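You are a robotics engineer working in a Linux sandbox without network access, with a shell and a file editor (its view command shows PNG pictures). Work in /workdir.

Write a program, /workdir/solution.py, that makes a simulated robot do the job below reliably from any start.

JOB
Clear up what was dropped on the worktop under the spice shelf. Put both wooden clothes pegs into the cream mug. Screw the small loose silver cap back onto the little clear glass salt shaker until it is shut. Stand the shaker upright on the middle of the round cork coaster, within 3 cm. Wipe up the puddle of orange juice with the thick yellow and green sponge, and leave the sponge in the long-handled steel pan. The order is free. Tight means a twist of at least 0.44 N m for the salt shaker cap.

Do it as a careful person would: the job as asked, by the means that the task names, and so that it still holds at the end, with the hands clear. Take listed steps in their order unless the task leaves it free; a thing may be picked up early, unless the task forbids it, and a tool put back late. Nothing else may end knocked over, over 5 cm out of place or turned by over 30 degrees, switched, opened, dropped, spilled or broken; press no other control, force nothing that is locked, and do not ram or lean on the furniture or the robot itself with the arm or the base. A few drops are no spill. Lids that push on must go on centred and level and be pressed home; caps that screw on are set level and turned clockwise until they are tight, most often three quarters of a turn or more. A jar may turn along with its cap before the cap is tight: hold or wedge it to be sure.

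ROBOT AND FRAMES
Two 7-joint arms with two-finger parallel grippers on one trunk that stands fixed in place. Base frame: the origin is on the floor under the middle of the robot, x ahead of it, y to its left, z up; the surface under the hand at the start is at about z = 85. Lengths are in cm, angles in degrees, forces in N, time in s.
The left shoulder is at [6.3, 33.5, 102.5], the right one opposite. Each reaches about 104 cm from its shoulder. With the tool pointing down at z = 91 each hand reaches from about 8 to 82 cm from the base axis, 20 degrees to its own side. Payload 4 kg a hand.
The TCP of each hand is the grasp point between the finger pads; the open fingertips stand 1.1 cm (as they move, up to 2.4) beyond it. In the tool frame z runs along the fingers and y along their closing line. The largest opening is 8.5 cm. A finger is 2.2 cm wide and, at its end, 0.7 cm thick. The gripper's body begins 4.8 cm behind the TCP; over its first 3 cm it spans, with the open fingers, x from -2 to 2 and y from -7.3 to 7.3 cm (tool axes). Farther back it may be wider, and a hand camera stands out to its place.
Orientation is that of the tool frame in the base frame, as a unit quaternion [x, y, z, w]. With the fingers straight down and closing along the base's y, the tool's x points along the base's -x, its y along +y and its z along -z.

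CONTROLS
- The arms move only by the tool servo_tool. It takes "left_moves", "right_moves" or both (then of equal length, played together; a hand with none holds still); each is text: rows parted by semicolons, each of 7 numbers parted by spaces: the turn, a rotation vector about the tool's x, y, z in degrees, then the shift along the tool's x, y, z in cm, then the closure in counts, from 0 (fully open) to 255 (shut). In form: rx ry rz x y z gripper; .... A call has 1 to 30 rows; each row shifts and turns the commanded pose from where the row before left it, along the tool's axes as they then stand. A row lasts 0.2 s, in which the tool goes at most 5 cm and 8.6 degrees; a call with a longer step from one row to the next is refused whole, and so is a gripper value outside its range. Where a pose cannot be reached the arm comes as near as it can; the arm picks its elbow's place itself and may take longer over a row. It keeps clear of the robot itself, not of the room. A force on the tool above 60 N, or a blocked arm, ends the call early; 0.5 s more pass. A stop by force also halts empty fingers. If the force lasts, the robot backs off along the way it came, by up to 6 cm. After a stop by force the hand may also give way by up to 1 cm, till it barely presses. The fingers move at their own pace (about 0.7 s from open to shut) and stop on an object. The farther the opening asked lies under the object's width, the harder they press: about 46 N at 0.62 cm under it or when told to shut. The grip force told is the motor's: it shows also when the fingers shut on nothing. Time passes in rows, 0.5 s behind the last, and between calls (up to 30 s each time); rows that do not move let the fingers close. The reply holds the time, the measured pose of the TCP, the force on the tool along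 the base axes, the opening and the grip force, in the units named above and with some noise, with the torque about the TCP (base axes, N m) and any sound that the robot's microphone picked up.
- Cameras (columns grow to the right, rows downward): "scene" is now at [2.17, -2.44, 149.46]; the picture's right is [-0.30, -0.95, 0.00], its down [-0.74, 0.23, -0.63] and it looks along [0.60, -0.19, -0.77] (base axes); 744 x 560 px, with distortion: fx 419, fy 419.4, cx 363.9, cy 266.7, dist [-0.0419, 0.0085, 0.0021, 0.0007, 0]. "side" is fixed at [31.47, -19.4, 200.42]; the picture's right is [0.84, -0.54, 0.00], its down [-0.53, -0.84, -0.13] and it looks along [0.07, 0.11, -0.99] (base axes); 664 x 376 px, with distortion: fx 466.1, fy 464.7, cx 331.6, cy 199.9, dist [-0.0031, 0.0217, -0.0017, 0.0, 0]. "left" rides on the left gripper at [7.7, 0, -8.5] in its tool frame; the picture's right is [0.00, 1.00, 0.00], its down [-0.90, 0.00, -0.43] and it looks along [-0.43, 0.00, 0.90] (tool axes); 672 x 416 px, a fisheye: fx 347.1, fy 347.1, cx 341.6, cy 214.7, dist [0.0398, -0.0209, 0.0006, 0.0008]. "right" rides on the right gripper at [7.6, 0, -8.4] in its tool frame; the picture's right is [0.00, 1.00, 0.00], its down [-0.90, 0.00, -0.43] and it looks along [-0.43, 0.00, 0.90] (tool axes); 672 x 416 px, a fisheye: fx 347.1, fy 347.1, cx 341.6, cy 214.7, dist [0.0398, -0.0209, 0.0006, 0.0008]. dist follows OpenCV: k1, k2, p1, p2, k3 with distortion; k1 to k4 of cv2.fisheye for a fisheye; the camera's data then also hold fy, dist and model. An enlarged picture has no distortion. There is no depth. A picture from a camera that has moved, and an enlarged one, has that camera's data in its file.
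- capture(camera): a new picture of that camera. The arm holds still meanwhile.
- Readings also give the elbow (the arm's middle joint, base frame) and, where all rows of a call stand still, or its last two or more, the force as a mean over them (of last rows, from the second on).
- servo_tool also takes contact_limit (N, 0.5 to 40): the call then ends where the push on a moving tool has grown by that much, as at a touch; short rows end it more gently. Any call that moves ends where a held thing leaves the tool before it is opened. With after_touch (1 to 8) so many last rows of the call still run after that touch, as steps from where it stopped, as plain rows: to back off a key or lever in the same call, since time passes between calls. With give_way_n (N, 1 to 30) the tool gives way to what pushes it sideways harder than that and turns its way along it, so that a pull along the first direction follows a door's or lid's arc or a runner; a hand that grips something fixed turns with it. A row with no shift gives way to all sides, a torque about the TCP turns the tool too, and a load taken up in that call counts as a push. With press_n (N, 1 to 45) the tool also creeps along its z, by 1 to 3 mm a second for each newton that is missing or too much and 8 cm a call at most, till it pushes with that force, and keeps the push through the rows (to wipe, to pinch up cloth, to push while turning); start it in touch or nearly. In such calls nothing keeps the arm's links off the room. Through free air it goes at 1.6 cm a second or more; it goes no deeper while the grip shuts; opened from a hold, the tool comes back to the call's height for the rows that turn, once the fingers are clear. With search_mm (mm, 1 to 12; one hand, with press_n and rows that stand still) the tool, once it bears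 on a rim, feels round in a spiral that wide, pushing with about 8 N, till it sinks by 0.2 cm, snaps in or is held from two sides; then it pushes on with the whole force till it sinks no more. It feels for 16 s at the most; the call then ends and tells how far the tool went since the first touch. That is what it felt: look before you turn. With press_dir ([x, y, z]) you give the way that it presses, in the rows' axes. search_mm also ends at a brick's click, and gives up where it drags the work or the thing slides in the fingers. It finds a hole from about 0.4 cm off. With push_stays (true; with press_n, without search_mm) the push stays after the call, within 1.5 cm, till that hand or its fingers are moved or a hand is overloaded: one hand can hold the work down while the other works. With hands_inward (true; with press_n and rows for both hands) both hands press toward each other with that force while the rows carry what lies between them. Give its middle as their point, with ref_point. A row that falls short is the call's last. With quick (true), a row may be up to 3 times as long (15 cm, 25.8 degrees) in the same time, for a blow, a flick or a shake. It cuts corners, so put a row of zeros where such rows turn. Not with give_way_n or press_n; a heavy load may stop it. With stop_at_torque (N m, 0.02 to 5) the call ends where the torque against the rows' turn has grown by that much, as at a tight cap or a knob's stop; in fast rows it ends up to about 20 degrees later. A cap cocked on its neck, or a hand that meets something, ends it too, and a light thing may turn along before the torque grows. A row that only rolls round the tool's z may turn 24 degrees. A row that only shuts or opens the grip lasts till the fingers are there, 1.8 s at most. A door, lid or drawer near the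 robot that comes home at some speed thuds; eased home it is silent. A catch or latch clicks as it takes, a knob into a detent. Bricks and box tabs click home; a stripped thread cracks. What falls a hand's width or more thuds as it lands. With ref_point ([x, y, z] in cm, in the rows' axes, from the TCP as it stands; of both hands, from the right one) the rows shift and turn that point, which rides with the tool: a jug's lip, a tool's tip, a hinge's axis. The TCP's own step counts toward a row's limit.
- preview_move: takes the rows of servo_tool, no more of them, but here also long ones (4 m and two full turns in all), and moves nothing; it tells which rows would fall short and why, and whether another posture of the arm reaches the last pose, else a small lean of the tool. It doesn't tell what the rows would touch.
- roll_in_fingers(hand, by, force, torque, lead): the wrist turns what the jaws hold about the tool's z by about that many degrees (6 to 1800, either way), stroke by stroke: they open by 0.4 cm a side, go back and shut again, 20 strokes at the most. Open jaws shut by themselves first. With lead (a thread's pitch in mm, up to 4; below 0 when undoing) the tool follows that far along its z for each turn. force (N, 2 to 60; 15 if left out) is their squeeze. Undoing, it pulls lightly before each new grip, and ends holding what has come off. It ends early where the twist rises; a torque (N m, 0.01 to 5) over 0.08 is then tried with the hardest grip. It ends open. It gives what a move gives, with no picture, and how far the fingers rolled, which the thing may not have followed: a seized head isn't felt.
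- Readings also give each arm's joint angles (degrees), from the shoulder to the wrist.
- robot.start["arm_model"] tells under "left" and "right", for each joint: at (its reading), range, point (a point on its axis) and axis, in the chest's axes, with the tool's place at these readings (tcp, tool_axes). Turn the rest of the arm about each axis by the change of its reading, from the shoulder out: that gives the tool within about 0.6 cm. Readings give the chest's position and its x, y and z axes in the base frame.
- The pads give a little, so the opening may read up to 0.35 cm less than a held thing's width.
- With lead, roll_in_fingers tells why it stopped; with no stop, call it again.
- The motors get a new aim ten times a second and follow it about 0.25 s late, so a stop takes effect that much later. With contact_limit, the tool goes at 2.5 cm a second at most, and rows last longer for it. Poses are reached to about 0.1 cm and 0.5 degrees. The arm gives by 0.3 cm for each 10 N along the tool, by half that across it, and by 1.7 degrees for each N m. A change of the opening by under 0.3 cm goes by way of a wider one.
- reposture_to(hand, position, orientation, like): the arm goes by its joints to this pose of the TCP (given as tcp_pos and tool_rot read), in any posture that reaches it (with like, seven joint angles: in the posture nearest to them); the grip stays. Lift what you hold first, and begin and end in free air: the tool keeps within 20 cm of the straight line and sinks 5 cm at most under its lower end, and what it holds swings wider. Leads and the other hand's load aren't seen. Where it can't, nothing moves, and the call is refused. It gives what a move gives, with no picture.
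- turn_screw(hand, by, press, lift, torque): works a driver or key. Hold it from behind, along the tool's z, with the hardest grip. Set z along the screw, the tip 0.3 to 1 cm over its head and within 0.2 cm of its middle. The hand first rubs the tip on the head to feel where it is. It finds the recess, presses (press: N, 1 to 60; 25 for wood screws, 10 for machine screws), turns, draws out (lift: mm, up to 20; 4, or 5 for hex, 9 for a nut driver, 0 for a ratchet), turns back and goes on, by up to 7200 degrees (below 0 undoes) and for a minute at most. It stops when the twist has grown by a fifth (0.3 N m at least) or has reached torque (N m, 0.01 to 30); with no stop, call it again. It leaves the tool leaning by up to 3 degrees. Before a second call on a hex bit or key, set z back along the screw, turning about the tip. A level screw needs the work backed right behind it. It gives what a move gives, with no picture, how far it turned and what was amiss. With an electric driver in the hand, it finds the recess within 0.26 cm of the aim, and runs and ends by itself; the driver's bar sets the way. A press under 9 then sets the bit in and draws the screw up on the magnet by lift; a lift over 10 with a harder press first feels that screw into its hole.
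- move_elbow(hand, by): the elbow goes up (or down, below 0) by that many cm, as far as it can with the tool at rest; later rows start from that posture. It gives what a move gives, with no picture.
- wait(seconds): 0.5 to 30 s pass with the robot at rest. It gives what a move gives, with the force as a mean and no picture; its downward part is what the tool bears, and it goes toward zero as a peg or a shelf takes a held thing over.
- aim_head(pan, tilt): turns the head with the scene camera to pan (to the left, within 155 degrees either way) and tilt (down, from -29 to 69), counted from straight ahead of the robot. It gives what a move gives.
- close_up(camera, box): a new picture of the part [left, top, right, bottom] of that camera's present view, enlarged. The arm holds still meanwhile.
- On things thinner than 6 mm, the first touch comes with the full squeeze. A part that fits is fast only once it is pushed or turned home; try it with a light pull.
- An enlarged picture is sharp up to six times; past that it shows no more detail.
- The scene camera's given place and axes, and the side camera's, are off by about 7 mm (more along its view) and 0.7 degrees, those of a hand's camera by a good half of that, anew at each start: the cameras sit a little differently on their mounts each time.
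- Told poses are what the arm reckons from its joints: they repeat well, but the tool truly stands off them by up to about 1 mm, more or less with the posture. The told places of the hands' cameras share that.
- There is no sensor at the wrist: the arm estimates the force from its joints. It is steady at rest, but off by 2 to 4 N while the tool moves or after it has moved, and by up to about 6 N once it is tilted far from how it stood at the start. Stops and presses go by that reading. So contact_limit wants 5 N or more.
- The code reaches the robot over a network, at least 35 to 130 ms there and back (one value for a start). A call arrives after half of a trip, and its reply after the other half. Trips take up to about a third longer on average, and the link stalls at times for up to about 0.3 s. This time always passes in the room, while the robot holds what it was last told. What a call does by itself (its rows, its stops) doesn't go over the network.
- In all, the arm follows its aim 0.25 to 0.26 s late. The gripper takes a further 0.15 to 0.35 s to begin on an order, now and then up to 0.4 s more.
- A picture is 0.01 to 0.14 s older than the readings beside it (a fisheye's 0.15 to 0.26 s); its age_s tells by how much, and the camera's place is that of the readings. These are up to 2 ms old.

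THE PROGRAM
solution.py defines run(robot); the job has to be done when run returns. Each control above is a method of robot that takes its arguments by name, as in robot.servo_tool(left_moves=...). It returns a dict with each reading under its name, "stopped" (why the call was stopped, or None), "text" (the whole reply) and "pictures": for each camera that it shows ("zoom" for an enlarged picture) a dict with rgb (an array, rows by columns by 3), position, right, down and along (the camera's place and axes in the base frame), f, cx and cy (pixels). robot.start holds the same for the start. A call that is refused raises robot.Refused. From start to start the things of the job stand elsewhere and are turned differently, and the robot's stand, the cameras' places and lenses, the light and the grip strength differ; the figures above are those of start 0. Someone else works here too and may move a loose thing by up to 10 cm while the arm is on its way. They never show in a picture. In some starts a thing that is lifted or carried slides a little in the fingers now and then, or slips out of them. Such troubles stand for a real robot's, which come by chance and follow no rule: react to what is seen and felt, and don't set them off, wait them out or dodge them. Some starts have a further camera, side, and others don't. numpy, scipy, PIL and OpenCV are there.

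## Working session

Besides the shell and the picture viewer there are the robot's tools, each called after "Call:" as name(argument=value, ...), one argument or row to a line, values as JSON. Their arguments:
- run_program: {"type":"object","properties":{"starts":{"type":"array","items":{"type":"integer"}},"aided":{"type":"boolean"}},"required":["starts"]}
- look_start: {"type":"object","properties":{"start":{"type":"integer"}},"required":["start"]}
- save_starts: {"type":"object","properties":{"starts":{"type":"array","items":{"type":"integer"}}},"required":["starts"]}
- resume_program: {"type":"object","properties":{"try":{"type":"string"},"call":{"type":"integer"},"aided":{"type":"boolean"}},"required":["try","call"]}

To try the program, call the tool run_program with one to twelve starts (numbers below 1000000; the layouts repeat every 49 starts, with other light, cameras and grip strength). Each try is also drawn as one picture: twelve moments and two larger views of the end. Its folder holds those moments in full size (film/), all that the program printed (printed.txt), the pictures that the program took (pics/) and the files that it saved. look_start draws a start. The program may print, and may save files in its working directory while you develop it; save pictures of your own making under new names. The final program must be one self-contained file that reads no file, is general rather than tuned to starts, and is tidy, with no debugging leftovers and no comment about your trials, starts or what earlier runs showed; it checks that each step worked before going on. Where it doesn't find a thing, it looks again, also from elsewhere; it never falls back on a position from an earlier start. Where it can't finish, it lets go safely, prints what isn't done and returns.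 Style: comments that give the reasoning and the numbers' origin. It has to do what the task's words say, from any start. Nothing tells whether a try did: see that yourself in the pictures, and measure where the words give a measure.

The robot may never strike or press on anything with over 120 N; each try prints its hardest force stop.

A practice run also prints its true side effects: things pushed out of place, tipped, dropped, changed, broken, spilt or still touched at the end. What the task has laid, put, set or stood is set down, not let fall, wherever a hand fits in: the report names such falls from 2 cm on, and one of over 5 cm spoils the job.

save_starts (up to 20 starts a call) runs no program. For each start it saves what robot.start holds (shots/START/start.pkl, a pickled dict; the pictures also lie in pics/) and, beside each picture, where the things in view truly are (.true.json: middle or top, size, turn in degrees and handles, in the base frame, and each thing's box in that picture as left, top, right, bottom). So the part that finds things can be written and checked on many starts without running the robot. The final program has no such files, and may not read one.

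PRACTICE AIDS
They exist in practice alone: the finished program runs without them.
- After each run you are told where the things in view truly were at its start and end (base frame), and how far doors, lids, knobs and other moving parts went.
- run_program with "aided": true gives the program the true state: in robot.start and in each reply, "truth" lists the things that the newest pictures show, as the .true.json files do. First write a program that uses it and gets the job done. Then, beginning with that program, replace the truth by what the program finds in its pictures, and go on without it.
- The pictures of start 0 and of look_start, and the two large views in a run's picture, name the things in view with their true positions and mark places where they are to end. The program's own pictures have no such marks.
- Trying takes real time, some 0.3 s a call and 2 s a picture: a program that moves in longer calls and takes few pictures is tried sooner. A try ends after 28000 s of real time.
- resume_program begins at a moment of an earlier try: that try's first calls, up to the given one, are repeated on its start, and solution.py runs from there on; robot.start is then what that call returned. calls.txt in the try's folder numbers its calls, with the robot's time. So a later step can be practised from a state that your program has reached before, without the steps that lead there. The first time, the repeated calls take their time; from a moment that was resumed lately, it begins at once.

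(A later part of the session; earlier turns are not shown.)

```bash
cd /workdir; wc -c src/*; cat build.sh; cat src/00_head.py src/10_geometry.py src/20_arm.py
```

```text
   619 src/00_head.py
  3023 src/10_geometry.py
  8134 src/20_arm.py
  7714 src/30_view.py
  2859 src/40_room.py
  4343 src/45_calibrate.py
 15723 src/50_motion.py
  9616 src/60_things.py
  4697 src/65_glass.py
 17315 src/70_eyes.py
 13384 src/80_hands.py
 23665 src/85_job.py
111092 total
#!/bin/sh
cd /workdir && cat src/[0-9]*.py > solution.py
if [ "$1" = dev ]; then cat dev/spy.py >> solution.py; fi
python3 -c "import ast;ast.parse(open('solution.py').read())" && wc solution.py
"""Clears up the worktop under the spice shelf: both pegs into the mug, the juice
wiped up and the sponge left in the pan, the cap screwed onto the salt shaker, and
the shaker stood on the coaster.

The hands first look the worktop over.  The marble's veins tell how the cameras sit
on their mounts, and the things are found by their outlines and colours.  Each move
is played through in a model of the arm before it is made, each thing is looked at
again just before the hand closes or opens, and a last survey checks the result.

Lengths are in cm, angles in degrees, forces in N, all in the robot's base frame.
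"""

import itertools
from collections import Counter
from contextlib import contextmanager
from dataclasses import dataclass, replace
from functools import partial

import cv2
import numpy as np
from scipy import ndimage
from scipy.spatial.transform import Rotation

HANDS = ("left", "right")
TABLE = 85.0  # height of the worktop, from the task
UP = np.array([0.0, 0.0, 1.0])


# ---------------------------------------------------------------------------
# Poses
#
# A pose is [x, y, z, lean_x, lean_y, yaw].  The yaw is the heading of the
# hand's camera side while the fingers point down; the lean then swings the
# fingertips towards (lean_x, lean_y) by that vector's length in degrees.
# Unlike quaternions these numbers say which way round the wrist has to roll.
# ---------------------------------------------------------------------------

def rotation(vector):
    """Matrices of rotation vectors in degrees, for any leading shape."""
    vector = np.asarray(vector, float)
    flat = Rotation.from_rotvec(vector.reshape(-1, 3), degrees=True)
    return flat.as_matrix().reshape(vector.shape + (3,))


def rotation_vector(matrix):
    return Rotation.from_matrix(matrix).as_rotvec(degrees=True)


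def heading(angle):
    return np.array([np.cos(np.radians(angle)), np.sin(np.radians(angle))])


def bearing(vector):
    return float(np.degrees(np.arctan2(vector[1], vector[0])))


def wrap(angle, period=360):
    return (angle + period / 2) % period - period / 2


def make_pose(xy, z, yaw, lean=0.0, towards=None):
    """By default the hand leans so that its camera comes on top."""
    return np.r_[xy[:2], z, lean * heading(yaw if towards is None else towards), yaw]


def axes_of(pose):
    """The tool's x, y and z as columns, for any leading shape."""
    pose = np.asarray(pose, float)
    zero = np.zeros(pose.shape[:-1])
    lean = rotation(np.stack([pose[..., 4], -pose[..., 3], zero], -1))
    return lean @ rotation(np.stack([zero, zero, pose[..., 5]], -1)) * [1, -1, -1]


def pose_of(position, axes):
    lean = np.degrees(np.arccos(np.clip(-axes[2, 2], -1, 1))) * heading(bearing(axes[:, 2]))
    upright = rotation([-lean[1], lean[0], 0]) @ axes
    return np.r_[position, lean, bearing(upright[:, 0])]


def shifted(pose, x=0.0, y=0.0, z=0.0, yaw=0.0):
    return pose + np.array([x, y, z, 0, 0, yaw])


def backed(pose, distance):
    """The pose, drawn back along its fingers; for any leading shape."""
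    back = axes_of(pose)[..., 2] * distance
    return pose - np.concatenate([back, np.zeros_like(back)], -1)


def placed(pose, point, target):
    """The pose, moved so that a point in the tool's frame comes to the target."""
    return np.r_[np.asarray(target) - axes_of(pose) @ point, pose[3:]]


def steps_between(a, b, shift, turn):
    """How many steps of at most this shift and turn lead from pose a to pose b."""
    change = np.asarray(b) - a
    angle = np.linalg.norm(change[..., 3:], axis=-1)
    return np.maximum(np.linalg.norm(change[..., :3], axis=-1) / shift, angle / turn)


# ---------------------------------------------------------------------------
# The robot's shape and kinematics
# ---------------------------------------------------------------------------

FULL_OPENING = 8.53  # as read with the gripper at 0 counts; it is linear down to 255


def counts_for(opening):
    return int(np.clip(round(255 * (1 - opening / FULL_OPENING)), 0, 255))


def tip_reach(opening):
    """How far the fingertips stand beyond the TCP.  The fingers swing on
    5.75 cm links, which gives the stated 1.1 cm when open and 2.4 near shut."""
    return np.sqrt(5.75 ** 2 - (3.7 - (FULL_OPENING - opening) / 2) ** 2) - 3.3


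def hand_spheres(opening):
    """Spheres (x, y, z, radius; tool frame) that fill the hand: the task's
    measures of fingers, body and camera, and the wrist as pictures show it."""
    tip, pad = tip_reach(opening), opening / 2
    knuckle = pad + 2.55
    side = [(0.7, pad + 0.4, tip - back, 0.42) for back in (0.4, 1.2, 2.1, 3.0)]
    side += [(0.5, pad + 0.9, tip - 2.9, 0.65), (1.2, pad + 0.8, tip - 4.45, 0.85),
             (0.8, knuckle, tip - 5.1, 0.8), (1.2, (pad + 2.1) / 2, (tip - 12.2) / 2, 0.95)]
    spheres = [(sx * x, sy * y, z, r) for x, y, z, r in side for sx in (-1, 1) for sy in (-1, 1)]
    for sy in (-1, 1):
        spheres += [(0, sy * (knuckle + 5.4) / 2, -5.6, 1.3), (0, sy * (4.4 + pad / 3), -7.8, 1.6),
                    (0, sy * 2.0, -8.4, 2.5), (5.4, sy * 2.4, -15.5, 2.7)]
    spheres += [(7.7, 0, -8.5, 2.1), (5.0, 0, -10.5, 1.8), (-3.7, 0, -12.0, 1.5),
                (0, 0, -11.5, 3.9), (0, 0, -15.0, 4.4), (0, 0, -19.0, 4.5),
                (0, 0, -23.0, 4.5), (0, 0, -27.0, 5.0)]
    return np.array(spheres, float)


class Arm:
    """Kinematics from robot.start["arm_model"], for many postures at once."""

    # Spheres along shoulder - elbow - wrist: (link, share of its length, radius).
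    LINKS = ([(0, s, 5.6) for s in (0.15, 0.3, 0.45, 0.6, 0.75, 0.88)] + [(1, 0.0, 7.0)]
             + [(1, s, 5.3) for s in (0.2, 0.4, 0.6, 0.8)] + [(1, 1.0, 5.8)])
    # The arm picks its elbow's place itself, up to 2.5 cm from where follow() puts it.
    ELBOW_DOUBT = np.array([2.5 * (1 - share if link else share) for link, share, _ in LINKS], np.float32)

    def __init__(self, model, chest_position, chest_axes):
        chest = np.array(chest_axes, float)
        self.at = np.array(model["at"], float)
        self.range = np.array(model["range"], float)
        self.points = np.array(model["point"]) @ chest + chest_position
        self.tcp = np.array(model["tcp"]) @ chest + chest_position
        self.tool = (np.array(model["tool_axes"]) @ chest).T
        axes = np.array(model["axis"]) @ chest
        self.axes = axes / np.linalg.norm(axes, axis=1, keepdims=True)
        self.cross = np.array([np.cross(np.eye(3), axis) for axis in self.axes])
        self.shoulder = self.points[1]

    def forward(self, joints):
        """For (n, 7) angles: joint points, joint axes, tool axes and TCP."""
        angles = np.radians(joints - self.at)[..., None, None]
        turns = np.eye(3) + np.sin(angles) * self.cross + (1 - np.cos(angles)) * (self.cross @ self.cross)
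        total = np.broadcast_to(np.eye(3), (len(joints), 3, 3))
        points, axes = [np.broadcast_to(self.points[0], (len(joints), 3))], []
        for i, link in enumerate(np.diff(np.vstack([self.points, self.tcp]), axis=0)):
            axes.append(total @ self.axes[i])
            total = total @ turns[:, i]
            points.append(points[-1] + total @ link)
        return np.stack(points[:7], 1), np.stack(axes, 1), total @ self.tool, points[7]

    def follow(self, joints, tool, tcp, rounds=2):
        """Moves the joints to the given tool poses by the least change, which is
        how servo_tool places the elbow while no joint is at its limit."""
        for _ in range(rounds):
            points, axes, now, at = self.forward(joints)
            # Metres and radians weigh the same.
            jacobian = np.concatenate([np.cross(axes, at[:, None] - points) / 100, axes], 2)
            error = np.concatenate([(tcp - at) / 100, np.cross(now, tool, axis=1).sum(2) / 2], 1)
            normal = jacobian.transpose(0, 2, 1) @ jacobian + 1e-4 * np.eye(6)
            joints = joints + np.degrees(jacobian @ np.linalg.solve(normal, error[..., None]))[..., 0]
        return joints

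    def spheres(self, joints, hand):
        """Centres (n, m, 3) and radii (m) of the hand's spheres and the links'."""
        points, _, tool, tcp = self.forward(joints)
        bones = points[:, [1, 3, 5]]
        links = [bones[:, i] + share * (bones[:, i + 1] - bones[:, i]) for i, share, _ in self.LINKS]
        centres = np.concatenate([tcp[:, None] + hand[:, :3] @ tool.transpose(0, 2, 1), np.stack(links, 1)], 1)
        return centres, np.r_[hand[:, 3], [radius for _, _, radius in self.LINKS]]

    def slack(self, joints):
        """Degrees to the nearest joint limit.  An elbow that is nearly straight
        counts as one, for the arm then has no reach left."""
        room = np.minimum(joints - self.range[:, 0], self.range[:, 1] - joints)
        return np.minimum(room.min(-1), joints[..., 3] - 12)

    def elbow_up(self, pose):
        """The posture for a pose with the elbow straight above the arm's line
        and the wrist furthest from its limits."""
        tool, tcp = axes_of(pose)[None], pose[None, :3]
        wrist = tcp[0] - 31 * tool[0, :, 2] - self.shoulder  # joint 6 lies 31 cm behind the TCP
        seeds = np.array([[bearing(wrist) * self.axes[0, 2], 15, 0, 85, 0, 70, roll] for roll in (-120, 0, 120)], float)
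        for _ in range(25):
            seeds = self.follow(seeds, tool, tcp, 1)
            seeds[:, 0] -= 0.5 * seeds[:, 2]  # trade the upper arm's twist for the first joint
            seeds[:, 2] *= 0.5
        seeds = wrap(self.follow(seeds, tool, tcp, 4))
        return seeds[np.argmax(self.slack(seeds) - 100 * np.linalg.norm(self.forward(seeds)[3] - tcp, axis=1))]


# ---------------------------------------------------------------------------
# Obstacles
# ---------------------------------------------------------------------------

@dataclass
class Solid:
    """An upright prism over a rounded rectangle; with a wall, only its rim."""
    name: str
    xy: np.ndarray
    top: float
    half: tuple = (0.0, 0.0)
    radius: float = 0.0
    yaw: float = 0.0
    wall: float = 0.0
    bottom: float = 0.0

    def beside(self, points):
        """Signed distance from the outline, as seen from above."""
        offset = points[..., :2] - np.asarray(self.xy, points.dtype)
        c, s = heading(self.yaw).astype(points.dtype)
        u = np.abs(offset[..., 0] * c + offset[..., 1] * s) - float(self.half[0])
        v = np.abs(offset[..., 1] * c - offset[..., 0] * s) - float(self.half[1])
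        return np.hypot(np.maximum(u, 0), np.maximum(v, 0)) + np.minimum(np.maximum(u, v), 0) - self.radius

    def distance(self, points):
        flat = self.beside(points)
        if self.wall:
            flat = np.maximum(flat, -flat - self.wall)
        rise = np.maximum(points[..., 2] - float(self.top), float(self.bottom) - points[..., 2])
        return np.hypot(np.maximum(flat, 0), np.maximum(rise, 0)) + np.minimum(np.maximum(flat, rise), 0)

    def at(self, xy, bottom):
        return replace(self, xy=np.asarray(xy, float), bottom=bottom, top=self.top - self.bottom + bottom)

    def filling(self):
        """Spheres (x, y, z, radius) that fill the solid."""
        extent = np.r_[np.add(self.half, self.radius), (self.top - self.bottom) / 2]
        size = extent.min()
        ticks = [np.linspace(-span, span, int(np.ceil(1.4 * span / size)) + 1) for span in extent - size]
        centres = np.array(list(itertools.product(*ticks))) @ rotation([0, 0, -self.yaw])
        centres += np.r_[self.xy, (self.top + self.bottom) / 2]
        centres = centres[self.beside(centres) < 0.2 - size]
        return np.c_[centres, np.full(len(centres), size)]


def block(name, x, y, z):
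    return Solid(name, np.array([np.mean(x), np.mean(y)]), z[1], (np.ptp(x) / 2, np.ptp(y) / 2), bottom=z[0])
```

```bash
cd /workdir; cat src/30_view.py src/40_room.py src/45_calibrate.py
```

```text
# ---------------------------------------------------------------------------
# Pictures and maps
# ---------------------------------------------------------------------------

class Grid:
    """A map of a level patch: rows run along x, columns along y."""

    def __init__(self, x, y, step):
        self.step = step
        self.x, self.y = np.arange(x[0], x[1], step), np.arange(y[0], y[1], step)
        self.xy = np.stack(np.meshgrid(self.x, self.y, indexing="ij"), -1)

    @classmethod
    def around(cls, xy, reach, step):
        return cls((xy[0] - reach, xy[0] + reach), (xy[1] - reach, xy[1] + reach), step)

    def at_height(self, z):
        return np.dstack([self.xy, np.full(self.xy.shape[:2], z)]).astype(np.float32)

    def place(self, cell):
        return np.array([self.x[0], self.y[0]]) + self.step * np.asarray(cell)

    def cell(self, xy):
        return (np.asarray(xy) - [self.x[0], self.y[0]]) / self.step


class View:
    """A picture with its camera's place and the part that the robot leaves free."""

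    def __init__(self, camera, picture, robot_spheres):
        self.camera = camera
        self.rgb = np.asarray(picture["rgb"], np.float32)
        self.model, self.dist = picture.get("model"), picture.get("dist")
        self.focal = np.array([picture["f"], picture.get("fy", picture["f"])])
        self.centre = np.array([picture["cx"], picture["cy"]])
        self.told_position = np.array(picture["position"], float)
        axes = np.array([picture["right"], picture["down"], picture["along"]], float).T
        self.told_axes = Rotation.from_matrix(axes).as_matrix()
        self.mount(np.zeros(6))
        self.free = self.clear_of(robot_spheres)
        self.tone = None

    def mount(self, error):
        """Corrects the camera's place by a shift and a turn in its own axes."""
        self.position = self.told_position + self.told_axes @ error[:3]
        self.axes = self.told_axes @ rotation(error[3:])

    def project(self, points):
        local = (np.asarray(points) - self.position) @ self.axes
        flat = local[..., :2] / np.maximum(local[..., 2:], 1e-3)
        square = (flat ** 2).sum(-1, keepdims=True)
        if self.model == "fisheye":
            radius = np.sqrt(square) + 1e-9
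            angle = np.arctan(radius)
            flat = flat * angle * np.polyval(np.r_[self.dist[::-1], 1], angle ** 2) / radius
        elif self.model:
            k1, k2, p1, p2, k3 = self.dist
            square = np.minimum(square, 4)  # the polynomial folds back far outside the picture
            flat = (flat * np.polyval([k3, k2, k1, 1], square) + square * [p2, p1]
                    + 2 * flat * (flat @ [p2, p1])[..., None])
        return flat * self.focal + self.centre

    def rays(self, pixels):
        flat = ((np.asarray(pixels, float) - self.centre) / self.focal).reshape(-1, 1, 2)
        if self.model:
            lens = cv2.fisheye if self.model == "fisheye" else cv2
            flat = lens.undistortPoints(flat, np.eye(3), np.array(self.dist, float))
        rays = np.c_[flat.reshape(-1, 2), np.ones(len(flat))] @ self.axes.T
        return rays / np.linalg.norm(rays, axis=1, keepdims=True)

    def clear_of(self, spheres):
        """Mask of the pixels whose rays miss all the spheres."""
        height, width = self.rgb.shape[:2]
        coarse = np.stack(np.meshgrid(np.arange(2, width, 4), np.arange(2, height, 4)), -1)
        offsets = spheres[:, :3] - self.position
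        ranges = np.linalg.norm(offsets, axis=1)
        outside = ranges > spheres[:, 3] + 0.3
        cones = np.sqrt(ranges[outside] ** 2 - spheres[outside, 3] ** 2)
        hidden = (self.rays(coarse) @ offsets[outside].T > cones).any(1).reshape(coarse.shape[:2])
        hidden = cv2.dilate(hidden.astype(np.uint8), np.ones((3, 3), np.uint8))
        free = 1 - cv2.resize(hidden, (width, height), interpolation=cv2.INTER_NEAREST)
        free[:3], free[-3:], free[:, :3], free[:, -3:] = 0, 0, 0, 0
        return free

    def sample(self, points, image=None):
        """The picture's values at a 2-D array of points, and where they count."""
        pixels = self.project(points).astype(np.float32)
        values = cv2.remap(self.rgb if image is None else image, pixels, None, cv2.INTER_LINEAR,
                           borderMode=cv2.BORDER_REPLICATE)
        return values, cv2.remap(self.free, pixels, None, cv2.INTER_NEAREST) > 0

    def balance(self, grid, reference=None):
        """Takes out exposure and colour cast: the logarithms of the colours are
        counted from those of the marble.  Sets the picture's tone, which is
        (red over green, green over blue, brightness)."""
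        logs = np.log(self.rgb + 4)
        tone = np.dstack([logs[..., 0] - logs[..., 1], logs[..., 1] - logs[..., 2], logs.mean(2)])
        values, seen = self.sample(grid.at_height(TABLE), tone)
        if reference is not None:
            values, seen = values - reference, seen & np.isfinite(reference[..., 0])
        self.tone = tone - np.median(values[seen] if seen.any() else tone.reshape(-1, 3), axis=0)

    def sharpness(self, points):
        """Pixels to a centimetre at these points."""
        return self.focal[0] / np.linalg.norm(np.asarray(points) - self.position, axis=-1)


def blur(image, sigma):
    return cv2.GaussianBlur(np.asarray(image, np.float32), (0, 0), sigma)


def ramp(value, low, high):
    """0 up to low, 1 from high on (or the other way round, if high is the smaller)."""
    return np.clip((value - low) / (high - low), 0, 1)


def consensus(views, grid, z):
    """The median tone that the views show at a height, or NaN where none sees it.
    What truly lies at this height stays sharp, while all else is smeared out."""
    points, tones = grid.at_height(z), []
    for view in views:
        tone, seen = view.sample(points, view.tone)
        tones.append(np.where(seen[..., None], tone, np.nan))
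    return middle(tones)


def middle(maps):
    """The median over a list of maps, passing over NaN; faster than numpy's own."""
    ranked = np.sort(np.array(maps, np.float32), axis=0)
    count = np.isfinite(ranked).sum(0)[None]
    return (np.take_along_axis(ranked, np.maximum(count - 1, 0) // 2, 0)[0]
            + np.take_along_axis(ranked, count // 2, 0)[0]) / 2


def edge_field(views, grid, z):
    """The edges that the views agree on at a height: their strength, up to 1, times
    the cosine and sine of twice their normal's angle, so that the sign of the
    contrast doesn't matter.  NaN where no view sees."""
    points, total, count = grid.at_height(z), 0, 0
    for view in views:
        light, seen = view.sample(points, view.tone[..., 2])
        gx, gy = np.gradient(blur(light, max(0.7, 0.07 / grid.step)), grid.step)
        total += np.dstack([gx * gx - gy * gy, 2 * gx * gy]) * (seen / (gx * gx + gy * gy + 0.25))[..., None]
        count += seen
    return np.where(count[..., None] > 0, total / np.maximum(count, min(len(views), 3))[..., None], np.nan)


def average(field, kernel):
    """A map's mean under a kernel at every place, over the cells that were seen;
    NaN where those are less than 40 % of it."""
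    seen = np.isfinite(field)
    kernel = kernel.astype(np.float32)
    total = cv2.filter2D(np.where(seen, field, 0).astype(np.float32), -1, kernel, borderType=cv2.BORDER_CONSTANT)
    cover = cv2.filter2D(seen.astype(np.float32), -1, np.abs(kernel), borderType=cv2.BORDER_CONSTANT)
    return np.where(cover > 0.4 * np.abs(kernel).sum(), total / np.maximum(cover, 1e-6), np.nan)


def kernel_points(reach, step):
    ticks = step * np.arange(-int(reach / step), int(reach / step) + 1)
    return np.stack(np.meshgrid(ticks, ticks, indexing="ij"), -1)


# ---------------------------------------------------------------------------
# The room
# ---------------------------------------------------------------------------

@dataclass
class Room:
    """Where the wall behind the worktop (x) and the one on its right (y) stand."""
    back: float
    side: float

    @property
    def front(self):
        return self.back - 63  # the worktop's depth

    @classmethod
    def measure(cls, views):
        """The worktop is darker than the walls, so each wall's foot is the
        line along which the pictures most steadily get brighter outwards."""
        grid = Grid((10, 110), (-80, 30), 0.25)
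        maps = [view.sample(grid.at_height(TABLE)) for view in views]

        def border(axis, outwards, span, along):
            across, other = (grid.x, grid.y) if axis == 0 else (grid.y, grid.x)
            keep = (other > along[0]) & (other < along[1])
            votes, weight = np.zeros(len(across)), np.full(len(across), 0.2 * keep.sum())
            for rgb, seen in maps:
                light = np.moveaxis(np.log(rgb.mean(2) + 8), axis, 0)[:, keep]
                light = ndimage.uniform_filter(light, (5, 9))
                seen = ndimage.minimum_filter1d(np.moveaxis(seen, axis, 0)[:, keep], 13, axis=0)
                step = outwards * (np.roll(light, -3, 0) - np.roll(light, 3, 0))
                votes += (np.tanh(step / 0.4) * seen).sum(1)
                weight += seen.sum(1)
            score = np.where((across > span[0]) & (across < span[1]), votes / weight, -1)
            return float(across[np.argmax(score)])

        back = border(0, 1, (72, 107), (-45, 25))
        return cls(back, border(1, -1, (-77, -42), (back - 60, back - 3)))

    def solids(self):
        """The fixtures, measured in pictures from the two walls: a shelf 25 cm
        deep, 46.5 cm over the worktop, with jars on it and brackets under it,
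        and the tap, 110 to 121 cm from the side wall.  The robot's trunk is
        kept clear too, since rows would fall short near it."""
        return [block("wall", (-150, 200), (self.side - 50, self.side), (0, 300)),
                block("back wall", (self.back, self.back + 50), (-200, 200), (0, 300)),
                block("worktop", (self.front, self.back + 50), (-200, 200), (0, TABLE)),
                block("shelf", (self.back - 25, self.back), (-200, 200), (TABLE + 46.5, 200)),
                block("brackets", (self.back - 9, self.back), (-200, 200), (TABLE + 35, 200)),
                block("tap", (self.back - 27, self.back), (self.side + 108, self.side + 123), (0, TABLE + 31)),
                Solid("trunk", np.zeros(2), 165, radius=10)]

    def grid(self, step):
        """The worktop from the side wall to the sink, which begins 88 cm from it."""
        return Grid((self.front - 1, self.back), (self.side, self.side + 90), step)


# ---------------------------------------------------------------------------
# Finding how the cameras sit on their mounts
# ---------------------------------------------------------------------------

def marble_pattern(view, grid):
    """The worktop's veins as a view shows them, without light and shade."""
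    rgb, seen = view.sample(grid.at_height(TABLE))
    light = np.log(rgb.mean(2) + 10)
    return blur(light, 0.12 / grid.step) - blur(light, 0.8 / grid.step), seen


def plane_drift(view, xy):
    """How a worktop point seems to move (2 x 6) with each part of a mount error."""
    ray = np.r_[xy, TABLE] - view.position
    moves = np.vstack([view.axes.T, np.radians(np.cross(view.axes.T, ray))])
    return (moves[:, :2] - np.outer(moves[:, 2], ray[:2] / ray[2])).T


def tie_points(views, grid, reach):
    """Patches of marble found again in two views: (first, second, place, offset)."""
    maps = [marble_pattern(view, grid) for view in views]
    half, search = int(3.0 / grid.step), int(reach / grid.step)
    edge, ties = half + search, []
    for i, j in itertools.product(*(range(edge, size - edge, 2 * half) for size in grid.xy.shape[:2])):
        wide, narrow = np.s_[i - edge:i + edge, j - edge:j + edge], np.s_[i - half:i + half, j - half:j + half]
        showing = [k for k, (_, seen) in enumerate(maps) if seen[narrow].all()]
        showing.sort(key=lambda k: np.linalg.norm(views[k].position[:2] - grid.xy[i, j]))
        for first, second in ((a, b) for a in showing[:2] for b in showing if a != b):
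            match = cv2.matchTemplate(maps[second][0][wide], maps[first][0][narrow], cv2.TM_CCOEFF_NORMED)
            cell, best = peak(match)
            if best > 0.7 and np.abs(cell - search).max() < search - 1:
                ties.append((first, second, grid.xy[i, j], (cell - search) * grid.step))
    return ties


def peak(score):
    """The highest cell of a map, to a fraction of a cell, and its value."""
    cell = np.array(np.unravel_index(np.argmax(score), score.shape))
    fine = cell.astype(float)
    for axis, unit in enumerate(np.eye(2, dtype=int)):
        if 0 < cell[axis] < score.shape[axis] - 1:
            before, top, after = (score[tuple(cell + k * unit)] for k in (-1, 0, 1))
            if np.isfinite(before + after) and before + after < 2 * top:
                fine[axis] += (before - after) / (2 * (before - 2 * top + after))
    return fine, float(score[tuple(cell)])


def calibrate(views, room):
    """Finds each camera's mount error (cm and degrees, in its own axes) from the
    marble, which all views must show at the same places, and corrects the views.
    Each view may differ a little more, as the told poses are off by about 1 mm."""
    cameras = sorted({view.camera for view in views})
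    spread = np.r_[np.concatenate([np.full(6, 0.7 if name == "scene" else 0.4) for name in cameras]),
                   np.full(6 * len(views), 0.05)]
    slots = [np.r_[6 * cameras.index(view.camera) + np.arange(6), 6 * (len(cameras) + k) + np.arange(6)]
             for k, view in enumerate(views)]
    errors = np.zeros(len(spread))
    for step, reach in ((0.2, 3.6), (0.125, 0.75)):
        ties = tie_points(views, room.grid(step), reach)
        design, offsets = np.zeros((len(ties), 2, len(spread))), np.array([tie[3] for tie in ties]).reshape(-1, 2)
        for row, (first, second, xy, _) in zip(design, ties):
            row[:, slots[first]] += np.tile(plane_drift(views[first], xy), 2)
            row[:, slots[second]] -= np.tile(plane_drift(views[second], xy), 2)
        change = np.zeros(len(spread))
        # Patches on things that stand on the worktop don't fit, and lose their weight.
        for tolerance in reach * np.geomspace(1, 0.04, 8):
            misfit = np.linalg.norm(design @ change - offsets, axis=1)
            weight = (1 / (1 + (misfit / tolerance) ** 2) / 0.1)[:, None]
            rows = (design * weight[..., None]).reshape(-1, len(spread))
            change = np.linalg.solve(rows.T @ rows + np.diag(spread ** -2.0),
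                                     rows.T @ (offsets * weight).ravel() - errors / spread ** 2)
        errors += change
        for view, slot in zip(views, slots):
            view.mount(errors[slot[:6]] + errors[slot[6:]])
    return {name: errors[6 * k:6 * k + 6] for k, name in enumerate(cameras)}
```

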